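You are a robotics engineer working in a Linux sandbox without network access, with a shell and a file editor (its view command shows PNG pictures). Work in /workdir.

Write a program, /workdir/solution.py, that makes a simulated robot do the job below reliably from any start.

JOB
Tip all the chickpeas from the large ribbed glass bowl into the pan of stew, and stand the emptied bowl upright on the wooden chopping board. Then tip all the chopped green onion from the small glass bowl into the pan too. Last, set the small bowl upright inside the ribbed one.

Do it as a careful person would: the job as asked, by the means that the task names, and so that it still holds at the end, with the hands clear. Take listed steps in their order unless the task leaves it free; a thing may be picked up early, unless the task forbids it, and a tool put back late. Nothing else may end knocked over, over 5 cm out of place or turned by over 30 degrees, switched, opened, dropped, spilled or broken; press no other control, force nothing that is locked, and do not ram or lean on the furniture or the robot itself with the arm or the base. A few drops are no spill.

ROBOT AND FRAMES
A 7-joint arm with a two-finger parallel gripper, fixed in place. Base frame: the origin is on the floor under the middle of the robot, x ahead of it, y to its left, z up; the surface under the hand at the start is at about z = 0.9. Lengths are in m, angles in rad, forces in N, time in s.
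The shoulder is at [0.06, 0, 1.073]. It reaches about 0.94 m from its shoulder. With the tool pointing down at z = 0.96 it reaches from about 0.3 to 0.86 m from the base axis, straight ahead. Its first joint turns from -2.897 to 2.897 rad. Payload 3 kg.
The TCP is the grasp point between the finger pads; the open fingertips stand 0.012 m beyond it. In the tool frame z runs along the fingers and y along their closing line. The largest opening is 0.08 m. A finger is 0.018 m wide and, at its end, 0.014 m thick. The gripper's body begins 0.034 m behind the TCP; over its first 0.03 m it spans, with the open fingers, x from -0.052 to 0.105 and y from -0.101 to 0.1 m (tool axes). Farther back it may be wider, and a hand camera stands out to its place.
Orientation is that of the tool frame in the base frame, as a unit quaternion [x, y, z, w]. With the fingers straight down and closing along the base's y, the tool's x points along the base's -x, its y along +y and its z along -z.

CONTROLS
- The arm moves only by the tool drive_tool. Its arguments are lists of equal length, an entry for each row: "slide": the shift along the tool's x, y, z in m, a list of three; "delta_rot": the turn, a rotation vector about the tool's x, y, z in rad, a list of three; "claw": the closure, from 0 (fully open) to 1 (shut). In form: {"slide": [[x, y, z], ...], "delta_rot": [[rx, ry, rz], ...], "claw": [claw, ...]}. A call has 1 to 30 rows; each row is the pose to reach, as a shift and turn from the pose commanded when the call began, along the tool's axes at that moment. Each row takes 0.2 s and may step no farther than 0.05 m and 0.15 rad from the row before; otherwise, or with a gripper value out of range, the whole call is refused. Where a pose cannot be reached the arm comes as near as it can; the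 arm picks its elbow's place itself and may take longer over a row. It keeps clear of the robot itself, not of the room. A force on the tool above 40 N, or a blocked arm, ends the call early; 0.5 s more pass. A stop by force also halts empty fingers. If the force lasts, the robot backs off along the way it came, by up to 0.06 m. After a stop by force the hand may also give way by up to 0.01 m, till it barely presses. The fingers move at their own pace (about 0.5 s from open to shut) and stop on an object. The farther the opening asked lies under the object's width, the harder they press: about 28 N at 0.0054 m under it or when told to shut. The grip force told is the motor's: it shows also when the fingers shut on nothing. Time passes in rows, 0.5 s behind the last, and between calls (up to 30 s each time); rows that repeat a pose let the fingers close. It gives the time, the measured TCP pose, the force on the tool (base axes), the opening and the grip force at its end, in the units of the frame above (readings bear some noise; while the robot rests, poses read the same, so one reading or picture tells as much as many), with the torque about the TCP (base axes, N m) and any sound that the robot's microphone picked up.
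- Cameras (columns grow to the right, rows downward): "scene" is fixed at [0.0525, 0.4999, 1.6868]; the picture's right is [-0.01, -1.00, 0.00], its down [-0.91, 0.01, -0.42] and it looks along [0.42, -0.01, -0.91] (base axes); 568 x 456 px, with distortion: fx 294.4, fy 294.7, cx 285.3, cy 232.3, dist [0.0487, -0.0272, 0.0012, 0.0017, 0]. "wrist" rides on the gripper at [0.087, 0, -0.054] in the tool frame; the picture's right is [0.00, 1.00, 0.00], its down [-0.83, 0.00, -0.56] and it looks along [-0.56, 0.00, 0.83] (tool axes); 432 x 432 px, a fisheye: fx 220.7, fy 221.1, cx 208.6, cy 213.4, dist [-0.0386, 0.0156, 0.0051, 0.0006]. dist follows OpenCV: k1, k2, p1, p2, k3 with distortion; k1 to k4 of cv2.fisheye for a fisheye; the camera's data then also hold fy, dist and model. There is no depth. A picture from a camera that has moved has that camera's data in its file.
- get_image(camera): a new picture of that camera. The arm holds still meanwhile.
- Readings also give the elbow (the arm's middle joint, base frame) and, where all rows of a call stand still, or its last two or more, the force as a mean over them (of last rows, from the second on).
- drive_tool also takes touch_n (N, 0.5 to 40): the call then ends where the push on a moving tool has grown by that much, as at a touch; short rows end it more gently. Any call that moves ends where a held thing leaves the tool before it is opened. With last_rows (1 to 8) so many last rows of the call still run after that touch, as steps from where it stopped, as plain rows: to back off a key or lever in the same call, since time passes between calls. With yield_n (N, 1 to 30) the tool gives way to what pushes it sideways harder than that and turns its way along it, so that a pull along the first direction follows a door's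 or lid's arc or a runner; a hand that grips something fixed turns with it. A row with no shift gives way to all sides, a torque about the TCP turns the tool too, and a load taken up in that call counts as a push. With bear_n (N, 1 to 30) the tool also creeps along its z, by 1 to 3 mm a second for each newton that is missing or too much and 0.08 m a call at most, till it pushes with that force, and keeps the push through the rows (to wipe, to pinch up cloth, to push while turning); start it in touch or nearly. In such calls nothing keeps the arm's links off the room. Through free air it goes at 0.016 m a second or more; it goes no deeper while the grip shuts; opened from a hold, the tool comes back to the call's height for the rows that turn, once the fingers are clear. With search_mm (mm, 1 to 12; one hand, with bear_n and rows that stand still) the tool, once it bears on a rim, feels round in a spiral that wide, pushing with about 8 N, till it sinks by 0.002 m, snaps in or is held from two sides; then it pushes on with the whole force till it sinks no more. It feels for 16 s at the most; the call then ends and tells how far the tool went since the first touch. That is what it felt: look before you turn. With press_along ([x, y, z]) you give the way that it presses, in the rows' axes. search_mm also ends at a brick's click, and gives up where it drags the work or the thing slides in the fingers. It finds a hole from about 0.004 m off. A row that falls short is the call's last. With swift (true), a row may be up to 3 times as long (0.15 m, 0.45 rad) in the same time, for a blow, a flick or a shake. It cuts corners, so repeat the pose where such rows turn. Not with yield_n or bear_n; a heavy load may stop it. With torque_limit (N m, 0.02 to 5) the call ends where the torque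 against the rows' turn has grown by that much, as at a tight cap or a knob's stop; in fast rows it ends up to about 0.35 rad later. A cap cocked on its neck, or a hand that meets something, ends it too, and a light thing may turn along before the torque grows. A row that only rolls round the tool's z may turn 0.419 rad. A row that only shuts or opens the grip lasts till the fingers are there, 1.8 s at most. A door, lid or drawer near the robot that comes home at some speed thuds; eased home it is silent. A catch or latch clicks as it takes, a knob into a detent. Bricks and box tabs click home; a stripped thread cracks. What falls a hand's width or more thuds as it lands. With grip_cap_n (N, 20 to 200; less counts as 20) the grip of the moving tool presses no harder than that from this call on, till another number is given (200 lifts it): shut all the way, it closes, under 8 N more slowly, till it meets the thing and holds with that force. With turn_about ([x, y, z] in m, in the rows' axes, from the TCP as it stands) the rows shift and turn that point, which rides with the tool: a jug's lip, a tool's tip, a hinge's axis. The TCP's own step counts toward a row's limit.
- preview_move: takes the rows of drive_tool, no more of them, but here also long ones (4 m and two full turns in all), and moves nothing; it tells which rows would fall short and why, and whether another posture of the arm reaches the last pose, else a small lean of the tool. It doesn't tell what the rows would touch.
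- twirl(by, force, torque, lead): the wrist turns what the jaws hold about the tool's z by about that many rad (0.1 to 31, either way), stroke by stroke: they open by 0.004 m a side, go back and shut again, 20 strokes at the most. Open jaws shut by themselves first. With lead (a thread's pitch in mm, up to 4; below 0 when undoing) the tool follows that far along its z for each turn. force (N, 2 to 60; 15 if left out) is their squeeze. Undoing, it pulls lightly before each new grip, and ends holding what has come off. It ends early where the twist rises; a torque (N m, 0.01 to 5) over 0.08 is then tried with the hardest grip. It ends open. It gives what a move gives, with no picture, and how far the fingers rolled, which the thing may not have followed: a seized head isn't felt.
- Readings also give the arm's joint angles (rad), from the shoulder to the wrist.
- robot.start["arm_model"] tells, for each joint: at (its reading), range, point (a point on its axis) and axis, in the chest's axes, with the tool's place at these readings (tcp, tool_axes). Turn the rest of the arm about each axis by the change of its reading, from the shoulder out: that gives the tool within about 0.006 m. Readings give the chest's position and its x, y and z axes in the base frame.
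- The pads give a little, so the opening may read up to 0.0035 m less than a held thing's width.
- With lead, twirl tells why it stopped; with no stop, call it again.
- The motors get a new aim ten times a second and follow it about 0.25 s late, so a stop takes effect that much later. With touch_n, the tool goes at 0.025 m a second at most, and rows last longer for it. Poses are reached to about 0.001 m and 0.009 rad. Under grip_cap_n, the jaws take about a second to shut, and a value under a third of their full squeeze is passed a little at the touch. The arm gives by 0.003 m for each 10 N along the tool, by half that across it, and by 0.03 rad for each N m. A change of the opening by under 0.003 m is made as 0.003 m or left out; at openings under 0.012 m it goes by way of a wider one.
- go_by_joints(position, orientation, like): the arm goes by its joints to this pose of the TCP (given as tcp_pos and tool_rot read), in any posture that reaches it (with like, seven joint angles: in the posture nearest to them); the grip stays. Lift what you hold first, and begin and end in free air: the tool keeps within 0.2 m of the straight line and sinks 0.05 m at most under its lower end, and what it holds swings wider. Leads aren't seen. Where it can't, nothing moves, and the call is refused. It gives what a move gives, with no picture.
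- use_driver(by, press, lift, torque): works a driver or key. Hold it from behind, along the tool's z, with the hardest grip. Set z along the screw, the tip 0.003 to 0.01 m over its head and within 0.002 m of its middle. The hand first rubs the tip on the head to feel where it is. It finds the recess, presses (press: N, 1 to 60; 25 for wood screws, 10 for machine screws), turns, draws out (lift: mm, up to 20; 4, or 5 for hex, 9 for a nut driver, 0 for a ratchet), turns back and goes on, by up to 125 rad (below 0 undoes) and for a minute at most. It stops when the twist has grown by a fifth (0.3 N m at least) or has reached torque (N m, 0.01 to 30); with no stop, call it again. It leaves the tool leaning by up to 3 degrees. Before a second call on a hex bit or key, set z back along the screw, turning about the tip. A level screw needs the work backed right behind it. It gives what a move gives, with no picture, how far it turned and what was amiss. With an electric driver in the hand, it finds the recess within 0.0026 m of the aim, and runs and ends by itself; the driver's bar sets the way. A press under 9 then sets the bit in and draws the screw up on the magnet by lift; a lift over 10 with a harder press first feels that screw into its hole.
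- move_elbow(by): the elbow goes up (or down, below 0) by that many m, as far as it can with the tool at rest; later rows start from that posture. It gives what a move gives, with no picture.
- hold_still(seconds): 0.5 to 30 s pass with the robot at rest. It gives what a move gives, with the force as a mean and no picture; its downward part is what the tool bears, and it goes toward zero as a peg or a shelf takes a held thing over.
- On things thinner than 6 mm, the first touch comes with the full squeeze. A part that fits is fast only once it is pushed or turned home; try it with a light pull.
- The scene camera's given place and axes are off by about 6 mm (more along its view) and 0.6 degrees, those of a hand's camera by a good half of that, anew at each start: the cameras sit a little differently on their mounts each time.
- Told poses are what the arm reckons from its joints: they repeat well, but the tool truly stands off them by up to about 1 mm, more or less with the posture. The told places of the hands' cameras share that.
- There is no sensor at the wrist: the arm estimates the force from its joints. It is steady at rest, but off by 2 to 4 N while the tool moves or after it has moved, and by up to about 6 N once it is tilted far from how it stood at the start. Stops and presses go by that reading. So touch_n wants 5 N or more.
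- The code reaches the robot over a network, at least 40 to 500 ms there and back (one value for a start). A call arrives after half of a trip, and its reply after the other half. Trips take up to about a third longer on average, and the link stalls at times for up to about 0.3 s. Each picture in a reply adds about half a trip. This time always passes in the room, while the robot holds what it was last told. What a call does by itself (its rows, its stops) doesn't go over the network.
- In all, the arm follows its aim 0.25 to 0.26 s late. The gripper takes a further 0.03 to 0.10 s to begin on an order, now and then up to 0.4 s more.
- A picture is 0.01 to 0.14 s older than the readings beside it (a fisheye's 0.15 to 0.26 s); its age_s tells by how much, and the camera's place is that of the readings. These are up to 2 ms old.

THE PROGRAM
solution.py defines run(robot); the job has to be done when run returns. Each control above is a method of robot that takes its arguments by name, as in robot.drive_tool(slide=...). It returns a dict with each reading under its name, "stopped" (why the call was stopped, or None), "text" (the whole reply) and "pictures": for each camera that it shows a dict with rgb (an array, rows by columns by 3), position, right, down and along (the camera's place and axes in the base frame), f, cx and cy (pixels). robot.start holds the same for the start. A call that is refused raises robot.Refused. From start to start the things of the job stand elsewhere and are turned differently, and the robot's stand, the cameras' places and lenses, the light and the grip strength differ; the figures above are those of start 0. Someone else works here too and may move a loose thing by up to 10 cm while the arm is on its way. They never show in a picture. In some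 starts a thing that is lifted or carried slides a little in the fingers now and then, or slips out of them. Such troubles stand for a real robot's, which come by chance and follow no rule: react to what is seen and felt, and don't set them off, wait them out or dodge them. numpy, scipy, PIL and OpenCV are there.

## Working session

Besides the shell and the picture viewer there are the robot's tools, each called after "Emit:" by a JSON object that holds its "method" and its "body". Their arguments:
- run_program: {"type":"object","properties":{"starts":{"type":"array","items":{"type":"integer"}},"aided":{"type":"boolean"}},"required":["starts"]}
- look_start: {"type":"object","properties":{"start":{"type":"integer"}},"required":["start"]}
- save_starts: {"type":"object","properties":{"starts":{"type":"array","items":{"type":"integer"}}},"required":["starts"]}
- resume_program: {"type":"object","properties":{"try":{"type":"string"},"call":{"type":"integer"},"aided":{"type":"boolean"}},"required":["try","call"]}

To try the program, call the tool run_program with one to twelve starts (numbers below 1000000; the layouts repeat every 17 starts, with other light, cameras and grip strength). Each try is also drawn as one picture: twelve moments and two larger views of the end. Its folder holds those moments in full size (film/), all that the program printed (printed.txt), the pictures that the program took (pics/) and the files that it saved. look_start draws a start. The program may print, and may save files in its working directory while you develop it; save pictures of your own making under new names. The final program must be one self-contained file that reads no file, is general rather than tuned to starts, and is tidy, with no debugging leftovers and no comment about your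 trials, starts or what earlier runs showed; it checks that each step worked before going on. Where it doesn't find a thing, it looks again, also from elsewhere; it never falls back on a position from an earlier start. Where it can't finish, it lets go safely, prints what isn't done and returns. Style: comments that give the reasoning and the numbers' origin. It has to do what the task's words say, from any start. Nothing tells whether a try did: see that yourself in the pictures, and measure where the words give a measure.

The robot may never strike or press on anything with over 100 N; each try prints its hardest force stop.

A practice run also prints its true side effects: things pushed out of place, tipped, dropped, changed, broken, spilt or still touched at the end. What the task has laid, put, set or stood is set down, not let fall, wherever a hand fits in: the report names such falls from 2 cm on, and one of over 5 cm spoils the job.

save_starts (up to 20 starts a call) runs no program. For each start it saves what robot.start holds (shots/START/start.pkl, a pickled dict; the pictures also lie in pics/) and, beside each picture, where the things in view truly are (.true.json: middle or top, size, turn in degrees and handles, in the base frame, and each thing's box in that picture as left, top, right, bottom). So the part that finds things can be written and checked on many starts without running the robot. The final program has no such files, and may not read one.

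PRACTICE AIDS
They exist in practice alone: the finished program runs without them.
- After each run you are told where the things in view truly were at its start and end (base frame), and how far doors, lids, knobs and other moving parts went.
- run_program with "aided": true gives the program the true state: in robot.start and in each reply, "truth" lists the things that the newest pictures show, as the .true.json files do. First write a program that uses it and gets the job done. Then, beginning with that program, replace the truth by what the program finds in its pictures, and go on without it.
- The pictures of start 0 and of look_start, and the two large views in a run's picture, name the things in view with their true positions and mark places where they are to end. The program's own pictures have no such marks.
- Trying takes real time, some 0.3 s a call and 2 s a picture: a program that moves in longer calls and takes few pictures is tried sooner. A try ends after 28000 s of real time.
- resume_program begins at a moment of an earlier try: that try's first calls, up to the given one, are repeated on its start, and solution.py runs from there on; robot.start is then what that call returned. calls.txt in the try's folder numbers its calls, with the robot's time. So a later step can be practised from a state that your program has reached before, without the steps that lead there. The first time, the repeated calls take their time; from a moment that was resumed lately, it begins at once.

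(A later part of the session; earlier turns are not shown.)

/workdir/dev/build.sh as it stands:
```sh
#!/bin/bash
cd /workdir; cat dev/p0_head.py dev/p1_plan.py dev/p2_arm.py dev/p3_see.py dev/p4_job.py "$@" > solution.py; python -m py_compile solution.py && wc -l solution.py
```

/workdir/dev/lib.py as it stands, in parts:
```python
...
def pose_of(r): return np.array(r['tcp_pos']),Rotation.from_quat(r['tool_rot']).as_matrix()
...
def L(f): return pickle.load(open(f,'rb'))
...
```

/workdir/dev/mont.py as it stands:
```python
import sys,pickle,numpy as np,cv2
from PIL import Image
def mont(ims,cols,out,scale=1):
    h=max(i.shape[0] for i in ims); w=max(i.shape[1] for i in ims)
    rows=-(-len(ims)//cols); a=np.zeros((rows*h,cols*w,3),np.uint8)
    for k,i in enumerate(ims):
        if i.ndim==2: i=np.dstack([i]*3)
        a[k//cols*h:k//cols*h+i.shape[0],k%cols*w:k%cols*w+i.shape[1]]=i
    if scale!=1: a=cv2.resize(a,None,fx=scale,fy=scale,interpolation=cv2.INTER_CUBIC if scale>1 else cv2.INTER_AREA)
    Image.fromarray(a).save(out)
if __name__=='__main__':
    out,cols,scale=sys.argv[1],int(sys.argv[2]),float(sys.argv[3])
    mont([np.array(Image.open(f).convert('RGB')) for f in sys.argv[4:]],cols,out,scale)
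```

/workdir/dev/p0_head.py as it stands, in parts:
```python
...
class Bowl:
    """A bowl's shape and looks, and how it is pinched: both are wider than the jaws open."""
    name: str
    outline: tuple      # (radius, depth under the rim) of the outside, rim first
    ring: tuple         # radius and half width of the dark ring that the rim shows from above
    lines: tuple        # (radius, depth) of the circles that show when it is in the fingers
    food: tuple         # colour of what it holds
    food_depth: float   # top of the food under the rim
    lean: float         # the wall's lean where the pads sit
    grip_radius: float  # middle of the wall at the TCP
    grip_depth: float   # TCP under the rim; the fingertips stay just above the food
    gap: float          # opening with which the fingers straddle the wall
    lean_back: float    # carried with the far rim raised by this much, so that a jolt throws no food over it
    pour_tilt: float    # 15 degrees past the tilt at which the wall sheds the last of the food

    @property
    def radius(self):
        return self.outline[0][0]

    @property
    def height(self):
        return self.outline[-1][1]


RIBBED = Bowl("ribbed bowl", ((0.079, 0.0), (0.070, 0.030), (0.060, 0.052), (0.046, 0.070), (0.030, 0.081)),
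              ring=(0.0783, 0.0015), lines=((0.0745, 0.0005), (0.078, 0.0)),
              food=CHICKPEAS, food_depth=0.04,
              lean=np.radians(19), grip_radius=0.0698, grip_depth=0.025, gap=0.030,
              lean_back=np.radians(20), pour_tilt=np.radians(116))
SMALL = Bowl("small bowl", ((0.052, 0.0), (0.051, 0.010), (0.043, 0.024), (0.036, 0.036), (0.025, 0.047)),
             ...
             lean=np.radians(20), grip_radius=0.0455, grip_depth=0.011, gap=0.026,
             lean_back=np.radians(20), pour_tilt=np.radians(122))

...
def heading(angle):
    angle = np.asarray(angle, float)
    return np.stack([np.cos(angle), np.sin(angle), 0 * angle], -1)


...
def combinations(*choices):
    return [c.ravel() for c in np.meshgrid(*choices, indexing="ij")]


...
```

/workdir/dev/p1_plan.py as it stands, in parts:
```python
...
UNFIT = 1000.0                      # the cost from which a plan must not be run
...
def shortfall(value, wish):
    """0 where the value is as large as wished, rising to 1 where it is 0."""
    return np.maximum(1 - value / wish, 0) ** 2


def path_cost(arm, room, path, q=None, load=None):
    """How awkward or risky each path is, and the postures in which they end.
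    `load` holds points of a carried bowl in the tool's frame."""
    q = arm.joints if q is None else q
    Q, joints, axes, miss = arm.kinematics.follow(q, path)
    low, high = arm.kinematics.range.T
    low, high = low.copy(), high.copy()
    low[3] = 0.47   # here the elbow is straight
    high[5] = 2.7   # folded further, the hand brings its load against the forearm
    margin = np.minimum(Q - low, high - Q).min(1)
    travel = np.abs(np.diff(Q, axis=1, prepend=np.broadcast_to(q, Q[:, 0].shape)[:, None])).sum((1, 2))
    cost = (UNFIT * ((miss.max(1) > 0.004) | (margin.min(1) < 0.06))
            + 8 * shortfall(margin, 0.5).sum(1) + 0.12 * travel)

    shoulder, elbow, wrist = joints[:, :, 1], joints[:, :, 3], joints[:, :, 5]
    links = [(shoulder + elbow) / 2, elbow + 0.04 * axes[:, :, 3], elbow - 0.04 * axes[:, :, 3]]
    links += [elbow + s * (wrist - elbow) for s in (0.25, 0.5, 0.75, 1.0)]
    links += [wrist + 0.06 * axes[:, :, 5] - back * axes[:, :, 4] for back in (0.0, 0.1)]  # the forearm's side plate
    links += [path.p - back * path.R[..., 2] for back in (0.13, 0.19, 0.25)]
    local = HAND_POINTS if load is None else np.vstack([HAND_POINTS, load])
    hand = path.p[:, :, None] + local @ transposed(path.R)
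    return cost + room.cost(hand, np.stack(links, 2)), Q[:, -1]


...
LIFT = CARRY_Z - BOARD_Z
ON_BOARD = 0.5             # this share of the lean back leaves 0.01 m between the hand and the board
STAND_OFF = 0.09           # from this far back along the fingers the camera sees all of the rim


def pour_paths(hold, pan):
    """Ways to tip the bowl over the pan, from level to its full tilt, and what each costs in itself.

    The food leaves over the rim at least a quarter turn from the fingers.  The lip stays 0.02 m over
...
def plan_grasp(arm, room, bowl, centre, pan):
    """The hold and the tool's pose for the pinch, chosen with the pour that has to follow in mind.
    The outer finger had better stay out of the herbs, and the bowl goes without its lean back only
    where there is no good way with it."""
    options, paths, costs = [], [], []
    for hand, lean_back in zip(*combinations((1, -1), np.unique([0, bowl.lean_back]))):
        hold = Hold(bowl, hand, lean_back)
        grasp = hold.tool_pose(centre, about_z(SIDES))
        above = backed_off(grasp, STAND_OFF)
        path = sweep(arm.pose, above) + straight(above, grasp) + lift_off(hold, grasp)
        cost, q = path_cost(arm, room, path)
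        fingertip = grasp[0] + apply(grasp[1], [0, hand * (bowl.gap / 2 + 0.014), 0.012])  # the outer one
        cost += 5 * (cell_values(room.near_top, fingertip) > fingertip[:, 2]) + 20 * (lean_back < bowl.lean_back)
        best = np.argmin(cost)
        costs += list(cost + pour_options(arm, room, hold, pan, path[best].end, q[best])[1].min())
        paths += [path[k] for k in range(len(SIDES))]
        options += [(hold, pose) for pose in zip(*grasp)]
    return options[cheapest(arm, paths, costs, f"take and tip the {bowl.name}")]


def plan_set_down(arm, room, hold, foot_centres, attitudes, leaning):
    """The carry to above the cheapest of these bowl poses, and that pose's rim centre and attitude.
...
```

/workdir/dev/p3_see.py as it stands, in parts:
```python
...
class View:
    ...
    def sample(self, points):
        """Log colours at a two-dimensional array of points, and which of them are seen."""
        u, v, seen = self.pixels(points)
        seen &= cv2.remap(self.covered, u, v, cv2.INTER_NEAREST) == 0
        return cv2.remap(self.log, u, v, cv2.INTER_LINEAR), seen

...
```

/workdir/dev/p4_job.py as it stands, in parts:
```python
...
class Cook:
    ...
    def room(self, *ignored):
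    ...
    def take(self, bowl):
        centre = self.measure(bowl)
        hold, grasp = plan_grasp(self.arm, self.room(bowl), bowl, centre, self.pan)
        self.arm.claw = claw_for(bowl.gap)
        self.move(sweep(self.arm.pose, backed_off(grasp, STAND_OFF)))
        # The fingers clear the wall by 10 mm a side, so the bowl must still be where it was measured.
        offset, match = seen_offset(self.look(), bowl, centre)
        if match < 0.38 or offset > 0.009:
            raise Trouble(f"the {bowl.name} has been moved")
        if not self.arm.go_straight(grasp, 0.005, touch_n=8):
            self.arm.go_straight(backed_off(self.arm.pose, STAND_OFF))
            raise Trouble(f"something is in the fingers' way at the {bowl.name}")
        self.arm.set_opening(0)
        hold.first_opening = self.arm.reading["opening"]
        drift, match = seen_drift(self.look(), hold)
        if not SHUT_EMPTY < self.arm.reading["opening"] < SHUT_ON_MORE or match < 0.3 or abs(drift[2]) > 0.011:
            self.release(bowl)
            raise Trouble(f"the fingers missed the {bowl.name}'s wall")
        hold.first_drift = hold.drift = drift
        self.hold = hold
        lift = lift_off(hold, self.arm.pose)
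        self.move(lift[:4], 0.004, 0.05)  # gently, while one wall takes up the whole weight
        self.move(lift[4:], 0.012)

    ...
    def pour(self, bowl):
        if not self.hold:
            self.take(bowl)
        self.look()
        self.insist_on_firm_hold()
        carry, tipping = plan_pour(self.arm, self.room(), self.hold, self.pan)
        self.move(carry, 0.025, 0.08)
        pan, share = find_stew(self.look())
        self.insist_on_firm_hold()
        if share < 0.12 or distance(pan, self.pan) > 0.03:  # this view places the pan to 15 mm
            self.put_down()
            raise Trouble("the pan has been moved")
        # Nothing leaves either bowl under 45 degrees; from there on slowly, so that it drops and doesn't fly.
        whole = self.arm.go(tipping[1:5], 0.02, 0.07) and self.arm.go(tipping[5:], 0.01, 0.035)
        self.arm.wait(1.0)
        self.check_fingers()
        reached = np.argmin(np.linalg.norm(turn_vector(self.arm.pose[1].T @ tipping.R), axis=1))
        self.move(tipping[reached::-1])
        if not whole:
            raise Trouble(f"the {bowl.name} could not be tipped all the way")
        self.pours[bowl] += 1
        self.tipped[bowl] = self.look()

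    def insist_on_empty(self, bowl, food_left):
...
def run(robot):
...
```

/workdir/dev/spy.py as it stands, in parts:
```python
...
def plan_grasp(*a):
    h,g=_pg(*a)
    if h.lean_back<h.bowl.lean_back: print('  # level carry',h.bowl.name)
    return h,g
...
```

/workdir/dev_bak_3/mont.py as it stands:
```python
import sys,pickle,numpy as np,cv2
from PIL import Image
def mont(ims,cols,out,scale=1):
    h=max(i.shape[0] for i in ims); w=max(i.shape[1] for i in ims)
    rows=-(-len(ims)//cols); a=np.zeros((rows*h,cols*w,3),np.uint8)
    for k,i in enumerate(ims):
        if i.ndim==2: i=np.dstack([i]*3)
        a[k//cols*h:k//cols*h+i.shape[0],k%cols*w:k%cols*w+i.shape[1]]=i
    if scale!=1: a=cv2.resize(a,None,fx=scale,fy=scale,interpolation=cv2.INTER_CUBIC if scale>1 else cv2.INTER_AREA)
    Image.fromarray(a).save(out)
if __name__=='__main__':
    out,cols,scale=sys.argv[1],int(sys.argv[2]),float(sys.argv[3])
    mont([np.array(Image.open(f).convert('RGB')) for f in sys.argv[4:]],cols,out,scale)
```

View /tmp/m.png

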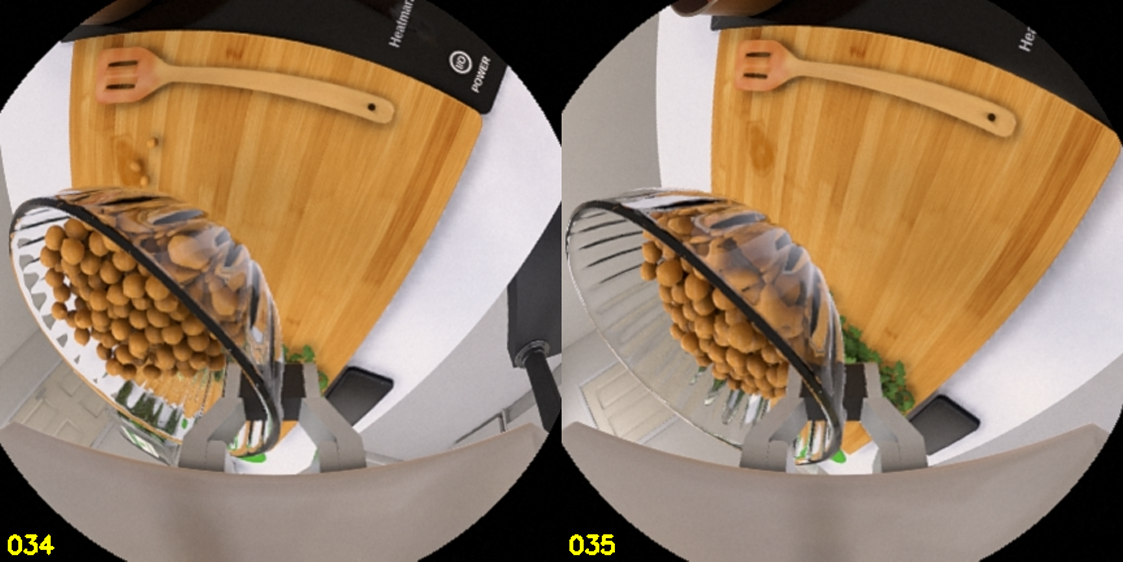

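Emit:
{"method": "run_program", "body": {"starts": [111,31,34,35,103,20], "aided": true}}

```text
start 111: the program ran to its end; ended at 272 s after 134 calls; force stops 0; side effects: none; picture: runs/051_start111/film.png
truly, at the start (base frame, m): ribbed glass bowl middle [0.352, 0.497, 0.963], turned -35.0 degrees; saute pan middle [0.682, 0.407, 0.966], turned -146.0 degrees; bamboo chopping board middle [0.249, 0.71, 0.911], turned -45.0 degrees; small glass bowl middle [0.152, 0.744, 0.946], turned -45.0 degrees; chickpea bowl top [0.352, 0.497, 0.928], turned -35.0 degrees; pepper mill head middle [0.781, 0.043, 1.177], turned to -0.0 degrees (shut 0.0, open 360.0); minus key middle [0.537, 0.144, 0.904], slid to -0.0 (shut 0.0, open 0.002); plus key middle [0.568, 0.113, 0.904], slid to -0.0 (shut 0.0, open 0.002); pepper mill middle [0.781, 0.043, 1.025], turned -45.0 degrees; lid middle [0.785, 0.16, 0.986], turned -165.0 degrees; front zone key middle [0.467, 0.215, 0.904], slid to -0.0 (shut 0.0, open 0.002); rear zone key middle [0.434, 0.248, 0.904], slid to -0.0 (shut 0.0, open 0.002); balsamic vinegar bottle stopper middle [0.934, 0.191, 1.193], turned -45.0 degrees; olive oil bottle stopper middle [0.947, 0.1, 1.193], turned -45.0 degrees; salt jar middle [0.785, 0.16, 0.945], turned -165.0 degrees; hob power key middle [0.402, 0.28, 0.904], slid to -0.0 (shut 0.0, open 0.002)
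truly, at the end (base frame, m): ribbed glass bowl middle [0.348, 0.501, 0.963], turned -30.0 degrees; saute pan middle [0.682, 0.407, 0.966], turned -146.0 degrees; bamboo chopping board middle [0.249, 0.71, 0.911], turned -45.0 degrees; small glass bowl middle [0.152, 0.744, 0.946], turned -45.0 degrees; chickpea bowl top [0.348, 0.501, 0.928], turned -30.0 degrees; slotted wooden spatula middle [0.481, 0.473, 0.929], turned 48.0 degrees; hob power key middle [0.402, 0.28, 0.904], slid to -0.0 (shut 0.0, open 0.002); phone middle [0.028, 0.535, 0.905], turned -43.0 degrees; rear zone key middle [0.434, 0.248, 0.904], slid to -0.0 (shut 0.0, open 0.002); front zone key middle [0.467, 0.215, 0.904], slid to -0.0 (shut 0.0, open 0.002)
truly, parts that move: pepper mill head turns from 0 (shut) to 360 (open) degrees: -0 at the start, -0 to -0 on the way, -0 at the end; minus key slides from 0 (shut) to 2 (open) mm: -0 at the start, -0 to -0 on the way, -0 at the end; plus key slides from 0 (shut) to 2 (open) mm: -0 at the start, -0 to -0 on the way, -0 at the end; front zone key slides from 0 (shut) to 2 (open) mm: -0 at the start, -0 to -0 on the way, -0 at the end; rear zone key slides from 0 (shut) to 2 (open) mm: -0 at the start, -0 to -0 on the way, -0 at the end; hob power key slides from 0 (shut) to 2 (open) mm: -0 at the start, -0 to -0 on the way, -0 at the end
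hold 0 F 44.0 slide 3
hold 1 F 44.0 slide 2
  # 71 140.5 SLID ribbed [0. 0. 5.] tilt 20 z 0.99 open 0.0034
hold 2 F 44.0 slide 4
hold 3 F 43.7 slide -3
hold 4 F 44.4 slide 0

start 31: the program ran to its end; ended at 260 s after 134 calls; force stops 0; side effects: none; picture: runs/051_start31/film.png
truly, at the start (base frame, m): ribbed glass bowl middle [0.281, 0.496, 0.963], turned -35.0 degrees; saute pan middle [0.612, 0.407, 0.966], turned -146.0 degrees; bamboo chopping board middle [0.179, 0.71, 0.911], turned -45.0 degrees; small glass bowl middle [0.082, 0.744, 0.946], turned -45.0 degrees; chickpea bowl top [0.281, 0.496, 0.928], turned -35.0 degrees; phone middle [-0.042, 0.535, 0.905], turned -43.0 degrees
truly, at the end (base frame, m): ribbed glass bowl middle [0.281, 0.498, 0.963], turned 5.0 degrees; saute pan middle [0.612, 0.407, 0.966], turned -146.0 degrees; bamboo chopping board middle [0.179, 0.71, 0.911], turned -45.0 degrees; small glass bowl middle [0.082, 0.744, 0.946], turned -45.0 degrees; chickpea bowl top [0.281, 0.498, 0.928], turned 5.0 degrees; slotted wooden spatula middle [0.41, 0.473, 0.929], turned 48.0 degrees; hob power key middle [0.331, 0.28, 0.904], slid to -0.0 (shut 0.0, open 0.002); phone middle [-0.042, 0.535, 0.905], turned -43.0 degrees; rear zone key middle [0.363, 0.247, 0.904], slid to -0.0 (shut 0.0, open 0.002); front zone key middle [0.396, 0.215, 0.904], slid to -0.0 (shut 0.0, open 0.002)
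truly, parts that move: pepper mill head turns from 0 (shut) to 360 (open) degrees: -0 at the start, -0 to -0 on the way, -0 at the end; hob power key slides from 0 (shut) to 2 (open) mm: -0 at the start, -0 to -0 on the way, -0 at the end; rear zone key slides from 0 (shut) to 2 (open) mm: -0 at the start, -0 to -0 on the way, -0 at the end; front zone key slides from 0 (shut) to 2 (open) mm: -0 at the start, -0 to -0 on the way, -0 at the end; minus key slides from 0 (shut) to 2 (open) mm: -0 at the start, -0 to -0 on the way, -0 at the end; plus key slides from 0 (shut) to 2 (open) mm: -0 at the start, -0 to -0 on the way, -0 at the end
  # 29 57.9 SLID ribbed [-0. -0.  6.] tilt 21 z 1.096 open 0.005
hold 0 F 41.4 slide 6
hold 1 F 41.3 slide 0
hold 2 F 40.6 slide -4
hold 3 F 40.4 slide -2
hold 4 F 41.0 slide 0

start 34: the program ran to its end; ended at 245 s after 135 calls; force stops 0; side effects: none; picture: runs/051_start34/film.png
truly, at the start (base frame, m): ribbed glass bowl middle [0.494, 0.118, 0.963], turned -112.0 degrees; saute pan middle [0.378, 0.724, 0.966], turned 33.0 degrees; bamboo chopping board middle [0.68, 0.265, 0.911], turned -122.0 degrees; small glass bowl middle [0.692, 0.367, 0.946], turned -122.0 degrees; chickpea bowl top [0.494, 0.118, 0.928], turned -112.0 degrees
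truly, at the end (base frame, m): ribbed glass bowl middle [0.489, 0.122, 0.963], turned -125.0 degrees; saute pan middle [0.378, 0.724, 0.966], turned 33.0 degrees; bamboo chopping board middle [0.68, 0.265, 0.911], turned -122.0 degrees; small glass bowl middle [0.692, 0.367, 0.946], turned -122.0 degrees; chickpea bowl top [0.489, 0.122, 0.928], turned -125.0 degrees; slotted wooden spatula middle [0.499, -0.013, 0.929], turned -29.0 degrees
hold 0 F 36.1 slide 2
hold 1 F 35.8 slide -2
  # 72 128.8 SLID ribbed [1. 0. 7.] tilt 20 z 1.092 open 0.0036
hold 2 F 35.7 slide 7
hold 3 F 36.4 slide 0
hold 4 F 36.0 slide 3

start 35: the program ran to its end; ended at 233 s after 124 calls; force stops 0; side effects: none; picture: runs/051_start35/film.png
truly, at the start (base frame, m): ribbed glass bowl middle [0.81, -0.121, 0.963], turned 11.0 degrees; saute pan middle [0.68, 0.445, 0.966], turned -11.0 degrees; bamboo chopping board middle [0.585, -0.048, 0.911], turned 1.0 degrees; small glass bowl middle [0.493, -0.095, 0.946], turned 1.0 degrees
truly, at the end (base frame, m): ribbed glass bowl middle [0.812, -0.125, 0.963], turned 15.0 degrees; saute pan middle [0.68, 0.445, 0.966], turned -11.0 degrees; bamboo chopping board middle [0.585, -0.048, 0.911], turned 2.0 degrees; small glass bowl middle [0.493, -0.095, 0.946], turned 1.0 degrees; chickpea bowl top [0.812, -0.125, 0.928], turned 15.0 degrees; slotted wooden spatula middle [0.916, -0.044, 0.929], turned 94.0 degrees; phone middle [1.052, -0.108, 0.905], turned 92.0 degrees
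truly, parts that move: hob power key slides from 0 (shut) to 2 (open) mm: -0 at the start, -0 to -0 on the way, -0 at the end; rear zone key slides from 0 (shut) to 2 (open) mm: -0 at the start, -0 to -0 on the way, -0 at the end
  # 25 43.8 SLID ribbed [-1.  3.  6.] tilt 15 z 0.989 open 0.0054
hold 0 F 19.9 slide 1
  # 48 87.8 SLID ribbed [1. 3. 7.] tilt 15 z 0.988 open 0.0054
  # 49 STOP stopped in row 11: the held thing left the tool; the commanded pose is now the measured one
the ribbed bowl slipped out of the fingers
  # 61 108.9 SLID ribbed [0. 4. 8.] tilt 13 z 0.985 open 0.0057
hold 2 F 20.2 slide 1
  # 84 153.6 SLID ribbed [0. 4. 7.] tilt 14 z 0.987 open 0.0057
  # 88 164.6 SLID ribbed [0. 4. 5.] tilt 9 z 1.084 open 0.0075
hold 3 F 20.2 slide -2
  # 95 179.8 SLID ribbed [-1. -5. -8.] tilt 3 z 0.964 open 0.0048
  # 107 197.9 SLID ribbed [0. 4. 8.] tilt 14 z 0.987 open 0.0057
hold 4 F 19.7 slide 0

start 103: the program ran to its end; ended at 249 s after 134 calls; force stops 0; side effects: none; picture: runs/051_start103/film.png
truly, at the start (base frame, m): ribbed glass bowl middle [0.81, -0.121, 0.963], turned 12.0 degrees; saute pan middle [0.679, 0.445, 0.966], turned -11.0 degrees; bamboo chopping board middle [0.585, -0.048, 0.911], turned 2.0 degrees; small glass bowl middle [0.493, -0.095, 0.946], turned 2.0 degrees
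truly, at the end (base frame, m): ribbed glass bowl middle [0.812, -0.119, 0.963], turned 15.0 degrees; saute pan middle [0.679, 0.445, 0.966], turned -11.0 degrees; bamboo chopping board middle [0.585, -0.048, 0.911], turned 2.0 degrees; small glass bowl middle [0.493, -0.095, 0.946], turned 2.0 degrees; chickpea bowl top [0.812, -0.119, 0.928], turned 15.0 degrees; slotted wooden spatula middle [0.916, -0.043, 0.929], turned 94.0 degrees; phone middle [1.052, -0.108, 0.905], turned 92.0 degrees
truly, parts that move: hob power key slides from 0 (shut) to 2 (open) mm: -0 at the start, -0 to -0 on the way, -0 at the end
hold 0 F 23.8 slide 0
hold 1 F 23.5 slide 0
hold 2 F 24.1 slide 0
hold 3 F 24.0 slide 10
  # 105 198.1 SLID ribbed [ 0. -9. -7.] tilt 5 z 0.966 open 0.0053
hold 4 F 24.4 slide 0

start 20: the program ran to its end; ended at 279 s after 133 calls; force stops 0; side effects: none; picture: runs/051_start20/film.png
truly, at the start (base frame, m): ribbed glass bowl middle [0.281, 0.567, 0.963], turned -35.0 degrees; saute pan middle [0.612, 0.478, 0.966], turned -146.0 degrees; bamboo chopping board middle [0.179, 0.78, 0.911], turned -45.0 degrees; small glass bowl middle [0.082, 0.815, 0.946], turned -45.0 degrees; chickpea bowl top [0.281, 0.567, 0.928], turned -35.0 degrees; pepper mill head middle [0.711, 0.114, 1.177], turned to -0.0 degrees (shut 0.0, open 360.0); balsamic vinegar bottle stopper middle [0.863, 0.261, 1.193], turned -45.0 degrees; olive oil bottle stopper middle [0.876, 0.17, 1.193], turned -45.0 degrees; pepper mill middle [0.711, 0.114, 1.025], turned -45.0 degrees; lid middle [0.714, 0.231, 0.986], turned -165.0 degrees; plus key middle [0.498, 0.184, 0.904], slid to -0.0 (shut 0.0, open 0.002); minus key middle [0.467, 0.215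, 0.904], slid to -0.0 (shut 0.0, open 0.002)
truly, at the end (base frame, m): ribbed glass bowl middle [0.278, 0.568, 0.963], turned -30.0 degrees; saute pan middle [0.612, 0.478, 0.966], turned -146.0 degrees; bamboo chopping board middle [0.179, 0.78, 0.911], turned -45.0 degrees; small glass bowl middle [0.082, 0.815, 0.946], turned -45.0 degrees; chickpea bowl top [0.278, 0.568, 0.928], turned -30.0 degrees; slotted wooden spatula middle [0.41, 0.543, 0.929], turned 48.0 degrees; hob power key middle [0.331, 0.351, 0.904], slid to -0.0 (shut 0.0, open 0.002); phone middle [-0.042, 0.605, 0.905], turned -43.0 degrees; rear zone key middle [0.363, 0.318, 0.904], slid to -0.0 (shut 0.0, open 0.002); front zone key middle [0.396, 0.286, 0.904], slid to -0.0 (shut 0.0, open 0.002)
truly, parts that move: pepper mill head turns from 0 (shut) to 360 (open) degrees: -0 at the start, -0 to -0 on the way, -0 at the end; plus key slides from 0 (shut) to 2 (open) mm: -0 at the start, -0 to -0 on the way, -0 at the end; minus key slides from 0 (shut) to 2 (open) mm: -0 at the start, -0 to -0 on the way, -0 at the end; hob power key slides from 0 (shut) to 2 (open) mm: -0 at the start, -0 to -0 on the way, -0 at the end; rear zone key slides from 0 (shut) to 2 (open) mm: -0 at the start, -0 to -0 on the way, -0 at the end; front zone key slides from 0 (shut) to 2 (open) mm: -0 at the start, -0 to -0 on the way, -0 at the end
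hold 0 F 38.5 slide 0
hold 1 F 38.1 slide 2
hold 2 F 38.0 slide 1
hold 3 F 38.0 slide 4
  # 120 253.3 SLID ribbed [ 0. -0.  8.] tilt 21 z 1.092 open 0.0037
hold 4 F 37.9 slide 9
```

```bash
cd /workdir; cat > dev/t43.py <<'E'
exec(open('dev/lib.py').read())
log=L(f'runs/{sys.argv[1]}/log.pkl'); a,b=int(sys.argv[2]),int(sys.argv[3])
for n,name,r in log:
    if a<=n<=b and 'tcp_pos' in r:
        p,R=pose_of(r); t=[x for x in r.get('truth',[]) if x['name']==(sys.argv[4] if len(sys.argv)>4 else 'ribbed')+' glass bowl']
        print(n,name[:5],r['time_s'],'z %.3f'%p[2],'lean %.0f'%np.degrees(np.arccos(-R[2,2])),'op',r['opening'],'F',r['finger_force'],'f',r['force'],*( [np.round((np.array(t[0]['centre'])-p)@R*1e3),'tilt',t[0]['tilt'],t[0]['centre']] if t else []),[r[k] for k in r if 'sound' in k or 'heard' in k])
E
python dev/t43.py 051_start35 22 31; echo; python dev/t43.py 051_start35 44 52; echo; python dev/t43.py 051_start35 80 97; echo; python dev/t43.py 025_start35 20 33; echo;  python dev/t43.py 051_start103 93 107
```

```text
22 drive 39.6 z 0.978 lean 19 op 0.0042 F 20.0 f [-2.5, -0.4, -0.8] [ -2. -61.  37.] tilt 0 [0.812, -0.12, 0.963] []
23 hold_ 40.8 z 0.978 lean 19 op 0.0042 F 20.2 f [-2.5, -0.6, -0.7] [ -2. -61.  37.] tilt 1 [0.812, -0.12, 0.963] []
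25 drive 43.8 z 0.986 lean 39 op 0.0054 F 20.4 f [-1.5, 0.0, -8.0] [ -3. -58.  42.] tilt 15 [0.809, -0.105, 0.989] []
26 drive 46.6 z 1.089 lean 39 op 0.0054 F 20.3 f [-1.0, 0.2, -7.9] [ -3. -58.  43.] tilt 16 [0.81, -0.105, 1.093] []
27 hold_ 47.8 z 1.089 lean 39 op 0.0054 F 19.8 f [-1.2, 0.1, -8.3] [ -3. -58.  42.] tilt 16 [0.81, -0.105, 1.093] []
29 drive 54.8 z 1.089 lean 39 op 0.0057 F 20.2 f [0.4, 0.5, -6.7] [ -3. -57.  42.] tilt 16 [0.809, -0.105, 1.093] []
30 hold_ 56.0 z 1.089 lean 39 op 0.0057 F 19.9 f [0.3, 0.7, -6.7] [ -3. -57.  42.] tilt 16 [0.809, -0.105, 1.093] []

44 drive 82.6 z 0.978 lean 19 op 0.0297 F 0.1 f [0.4, 0.5, 0.2] [ -0. -61.  36.] tilt 0 [0.814, -0.122, 0.963] []
45 drive 83.6 z 0.978 lean 19 op 0.0036 F 20.3 f [0.5, 0.0, 0.4] [ -0. -61.  36.] tilt 1 [0.814, -0.121, 0.963] []
46 hold_ 84.8 z 0.978 lean 19 op 0.0036 F 20.2 f [0.5, 0.0, 0.4] [ -0. -61.  36.] tilt 1 [0.814, -0.121, 0.963] []
48 drive 87.8 z 0.985 lean 39 op 0.0054 F 19.9 f [1.9, -2.1, -5.6] [  0. -57.  43.] tilt 15 [0.81, -0.107, 0.988] []
49 drive 90.6 z 1.089 lean 39 op 0.0 F 15.9 f [0.3, -1.5, -0.6] [  3.  39. 130.] tilt 0 [0.802, -0.088, 0.963] []
50 drive 91.8 z 1.100 lean 39 op 0.0 F 15.2 f [0.0, -1.8, -2.4] [  3.  46. 139.] tilt 0 [0.802, -0.088, 0.963] []
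51 drive 93.1 z 1.100 lean 39 op 0.0801 F 0.0 f [0.0, -1.7, -2.3] [  3.  46. 139.] tilt 0 [0.802, -0.088, 0.963] []

80 drive 147.8 z 0.977 lean 19 op 0.0297 F 0.1 f [-1.1, 0.3, 1.5] [  0. -61.  36.] tilt 0 [0.812, -0.123, 0.963] []
81 drive 148.9 z 0.977 lean 19 op 0.0036 F 20.0 f [-0.9, -1.2, 1.1] [ -0. -61.  36.] tilt 1 [0.812, -0.122, 0.963] []
82 hold_ 150.0 z 0.977 lean 19 op 0.0036 F 20.1 f [-1.1, -1.4, 1.2] [ -0. -61.  36.] tilt 1 [0.812, -0.122, 0.963] []
84 drive 153.6 z 0.985 lean 39 op 0.0057 F 20.4 f [0.8, -2.1, -7.5] [  0. -57.  43.] tilt 14 [0.808, -0.108, 0.987] []
85 drive 156.4 z 1.088 lean 39 op 0.006 F 20.1 f [1.5, -2.6, -7.6] [ -1. -57.  44.] tilt 14 [0.808, -0.108, 1.09] []
86 hold_ 157.6 z 1.088 lean 39 op 0.006 F 19.4 f [1.5, -2.6, -7.3] [ -1. -57.  44.] tilt 14 [0.808, -0.108, 1.09] []
88 drive 164.6 z 1.088 lean 39 op 0.0075 F 19.9 f [-1.4, -1.2, -5.4] [  0. -53.  49.] tilt 9 [0.807, -0.108, 1.084] []
89 hold_ 165.8 z 1.089 lean 39 op 0.0075 F 20.2 f [-1.3, -1.4, -5.3] [  0. -53.  49.] tilt 9 [0.807, -0.108, 1.084] []
92 drive 168.0 z 1.114 lean 29 op 0.0075 F 19.7 f [-1.2, -0.4, -6.6] [ -0. -52.  48.] tilt 2 [0.812, -0.123, 1.097] []
93 drive 173.9 z 0.999 lean 29 op 0.0075 F 19.9 f [-0.3, -0.3, -6.3] [ -0. -52.  48.] tilt 2 [0.811, -0.123, 0.982] []
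94 drive 177.7 z 0.978 lean 29 op 0.0072 F 19.4 f [-0.2, -0.7, -4.8] [ -0. -54.  47.] tilt 0 [0.811, -0.123, 0.963] []
95 drive 179.8 z 0.983 lean 19 op 0.0048 F 19.7 f [1.2, -1.8, -5.4] [ -1. -58.  41.] tilt 3 [0.814, -0.133, 0.964] []
96 drive 180.8 z 0.984 lean 19 op 0.0297 F 0.1 f [0.8, -1.5, 1.0] [ -1. -56.  41.] tilt 0 [0.814, -0.131, 0.963] []
97 drive 182.7 z 1.098 lean 19 op 0.0297 F 0.1 f [-0.1, -0.7, -0.1] [ -1. -55. 162.] tilt 0 [0.814, -0.131, 0.963] []

20 drive 34.8 z 0.978 lean 19 op 0.03 F 0.1 f [-0.8, 0.2, 0.7] [  1. -60.  36.] tilt 0 [0.81, -0.121, 0.963] []
21 drive 35.8 z 0.978 lean 19 op 0.0039 F 19.9 f [0.1, 1.4, 0.4] [  3. -60.  36.] tilt 1 [0.81, -0.122, 0.963] []
22 hold_ 36.9 z 0.978 lean 19 op 0.0039 F 19.6 f [0.0, 1.9, 0.4] [  3. -60.  36.] tilt 1 [0.81, -0.122, 0.963] []
24 drive 44.0 z 1.064 lean 19 op 0.0045 F 20.1 f [-2.3, 1.0, -7.3] [  4. -58.  39.] tilt 2 [0.809, -0.124, 1.046] []
25 drive 47.6 z 1.106 lean 19 op 0.0045 F 20.2 f [-0.5, 1.0, -6.8] [  3. -58.  39.] tilt 2 [0.809, -0.123, 1.088] []
26 hold_ 48.8 z 1.106 lean 19 op 0.0045 F 20.0 f [-0.6, 1.0, -6.7] [  3. -58.  39.] tilt 2 [0.809, -0.123, 1.088] []
29 drive 56.4 z 1.107 lean 19 op 0.0048 F 20.1 f [-0.9, -1.4, -5.1] [  4. -57.  40.] tilt 3 [0.531, 0.495, 1.088] []
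30 drive 57.2 z 1.109 lean 19 op 0.0048 F 19.9 f [0.0, -0.9, -6.1] [  4. -58.  40.] tilt 3 [0.525, 0.5, 1.091] []
31 hold_ 58.4 z 1.109 lean 19 op 0.0048 F 20.3 f [0.0, -0.9, -6.2] [  4. -58.  40.] tilt 3 [0.525, 0.5, 1.091] []
33 drive 62.0 z 1.105 lean 31 op 0.0039 F 19.8 f [-0.7, 0.2, -6.6] [  4. -60.  37.] tilt 42 [0.503, 0.513, 1.059] []

94 drive 172.3 z 0.985 lean 39 op 0.012 F 0.9 f [-0.8, -2.6, -1.4] [  0. -43.  62.] tilt 0 [0.806, -0.107, 0.963] []
95 drive 175.2 z 1.090 lean 39 op 0.0083 F 24.2 f [0.4, -1.7, -4.7] [  1. -48.  60.] tilt 6 [0.806, -0.107, 1.073] []
96 hold_ 176.3 z 1.089 lean 39 op 0.0083 F 24.0 f [0.2, -1.6, -4.7] [  1. -47.  60.] tilt 6 [0.806, -0.107, 1.072] []
98 drive 183.3 z 1.090 lean 39 op 0.0083 F 23.5 f [-1.0, -2.8, -4.5] [  1. -48.  60.] tilt 6 [0.806, -0.107, 1.073] []
99 hold_ 184.4 z 1.090 lean 39 op 0.0083 F 24.0 f [-1.0, -2.6, -4.9] [  1. -48.  60.] tilt 6 [0.806, -0.107, 1.073] []
102 drive 186.4 z 1.127 lean 29 op 0.0076 F 23.8 f [0.0, -2.4, -6.3] [  1. -50.  59.] tilt 1 [0.81, -0.122, 1.1] []
103 drive 192.3 z 1.010 lean 29 op 0.0076 F 24.2 f [-0.9, -2.9, -5.7] [  1. -50.  59.] tilt 2 [0.809, -0.122, 0.983] []
104 drive 195.9 z 0.991 lean 29 op 0.0076 F 24.0 f [-2.0, -1.8, -5.5] [  1. -50.  59.] tilt 2 [0.809, -0.123, 0.964] []
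105 drive 198.1 z 0.998 lean 19 op 0.0053 F 23.9 f [-0.6, -2.8, -5.6] [  1. -56.  53.] tilt 5 [0.813, -0.134, 0.966] []
106 drive 199.1 z 0.998 lean 19 op 0.0301 F 0.1 f [0.4, -3.8, 1.7] [  1. -52.  55.] tilt 0 [0.812, -0.131, 0.963] []
107 drive 200.9 z 1.111 lean 19 op 0.0301 F 0.1 f [-1.1, -0.1, 1.6] [  2. -52. 175.] tilt 0 [0.812, -0.131, 0.963] []
```

```bash
cd /workdir; python dev/t43.py 043_start52 62 68 small | cut -c1-110; python - <<'E'
def sub(f,a,b):
    s=open(f).read(); assert s.count(a)==1,(f,a); open(f,'w').write(s.replace(a,b))
sub('dev/p0_head.py','''    lean_back: float    # carried with the far rim raised by this much, so that a jolt throws no food over it
''','''    weight: float       # in N, with the food
''')
sub('dev/p0_head.py','lean_back=np.radians(20), pour_tilt=np.radians(116)','weight=6.5, pour_tilt=np.radians(116)')
sub('dev/p0_head.py','lean_back=np.radians(20), pour_tilt=np.radians(122)','weight=2.0, pour_tilt=np.radians(122)')
sub('dev/p1_plan.py','''ON_BOARD = 0.5             # this share of the lean back leaves 0.01 m between the hand and the board
STAND_OFF = 0.09           # from this far back along the fingers the camera sees all of the rim
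''','''STAND_OFF = 0.09           # from this far back along the fingers the camera sees all of the rim
# A jolt in the fingers throws food towards the far rim, so a full bowl is carried with that rim raised,
# by less than the slope at which the food begins to run.
LEAN_BACK = np.radians(20)
ON_BOARD = 0.5             # this share of it leaves 0.01 m between hand and board at the small bowl
''')
sub('dev/p1_plan.py','combinations((1, -1), np.unique([0, bowl.lean_back]))','combinations((1, -1), (LEAN_BACK, 0.0))')
sub('dev/p1_plan.py','20 * (lean_back < bowl.lean_back)','20 * (lean_back < LEAN_BACK)')
sub('dev/p4_job.py','''        hold.first_drift = hold.drift = drift
''','''        hold.first_drift = hold.drift = drift
        # Leaning, a bowl bears harder on the jaws: they give way unless they press with four times its weight.
        hold.lean_back *= np.interp(self.arm.reading["finger_force"] / bowl.weight, [3.7, 5.0], [0, 1])
''')
sub('dev/p4_job.py','''        self.pours[bowl] += 1
''','''        self.pours[bowl] += 1
        self.hold.lean_back = 0.0  # there is no food to keep in any more
''')
sub('dev/spy.py','h.lean_back<h.bowl.lean_back','h.lean_back<LEAN_BACK')
sub('dev/p1_plan.py','''        links += [wrist''' if False else '''    links += [wrist + 0.06 * axes[:, :, 5] - back * axes[:, :, 4] for back in (0.0, 0.1)]  # the forearm's side plate''','''    links += [wrist + 0.06 * axes[:, :, 5] - back * axes[:, :, 4] for back in (0.0, 0.1)]  # the forearm's side plate''')
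E
dev/build.sh; awk 'length>120 {print NR": "$0}' solution.py
```

```text
62 drive 117.0 z 0.958 lean 20 op 0.0048 F 23.2 f [1.7, 0.5, 1.1] [  0. -39.  28.] tilt 0 [0.493, -0.095, 0.94
63 hold_ 118.1 z 0.958 lean 20 op 0.0048 F 23.1 f [1.8, 0.4, 1.2] [  0. -39.  28.] tilt 0 [0.493, -0.095, 0.94
65 drive 121.3 z 0.973 lean 40 op 0.0048 F 22.9 f [4.2, 0.8, -2.7] [  0. -39.  28.] tilt 20 [0.498, -0.087, 0.
66 drive 124.1 z 1.077 lean 40 op 0.0048 F 22.7 f [3.1, -1.2, -2.4] [ -0. -39.  28.] tilt 20 [0.498, -0.087, 1
67 hold_ 125.2 z 1.077 lean 40 op 0.0048 F 22.4 f [3.1, -1.2, -2.4] [ -0. -39.  28.] tilt 20 [0.498, -0.087, 1
1196 solution.py
264:         for points, radius, top, wish in ((hand, 0.0, self.near_top, 0.02), (links, self.LINK_RADIUS, self.far_top, 0.05)):
269:             cost = (cost + UNFIT * ((clear < 0) | (pole < 0.04)) + 4 * shortfall(clear, wish) + 4 * shortfall(pole, 0.12)
785:     middle, left, right = (view.sample(line + side * heading(angles + np.pi / 2)[:, None])[0] for side in (0, 0.024, -0.024))
1113:             carry, rim_centre, attitude = plan_set_down(self.arm, self.room(RIBBED), self.hold, feet, attitudes, leaning=0)
```

```bash
cd /workdir; python - <<'E'
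def sub(f,a,b):
    s=open(f).read(); assert s.count(a)==1,(f,a); open(f,'w').write(s.replace(a,b))
sub('dev/p1_plan.py','''        for points, radius, top, wish in ((hand, 0.0, self.near_top, 0.02), (links, self.LINK_RADIUS, self.far_top, 0.05)):
''','''        for points, radius, top, wish in ((hand, 0.0, self.near_top, 0.02),
                                          (links, self.LINK_RADIUS, self.far_top, 0.05)):
''')
sub('dev/p1_plan.py','''            cost = (cost + UNFIT * ((clear < 0) | (pole < 0.04)) + 4 * shortfall(clear, wish) + 4 * shortfall(pole, 0.12)
                    + (np.maximum(stray, 0) / 0.035) ** 2)
''','''            cost = (cost + UNFIT * ((clear < 0) | (pole < 0.04))
                    + 4 * shortfall(clear, wish) + 4 * shortfall(pole, 0.12) + (np.maximum(stray, 0) / 0.035) ** 2)
''')
sub('dev/p3_see.py','''    middle, left, right = (view.sample(line + side * heading(angles + np.pi / 2)[:, None])[0] for side in (0, 0.024, -0.024))
''','''    across = heading(angles + np.pi / 2)[:, None]
    middle, left, right = (view.sample(line + side * across)[0] for side in (0, 0.024, -0.024))
''')
sub('dev/p4_job.py','''plan_set_down(self.arm, self.room(RIBBED), self.hold, feet, attitudes, leaning=0)''','''plan_set_down(self.arm, self.room(RIBBED), self.hold, feet, attitudes, 0.0)''')
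sub('dev/p0_head.py','weight=2.0','weight=3.0')
E
dev/build.sh; awk 'length>120 {print NR": "$0}' solution.py; python dev/t22.py 042_start39 | cut -c1-200
```

```text
1198 solution.py
042_start39 13 ['putdown shift 0.002'] rsrsrsrsrsrsrsssssss
```

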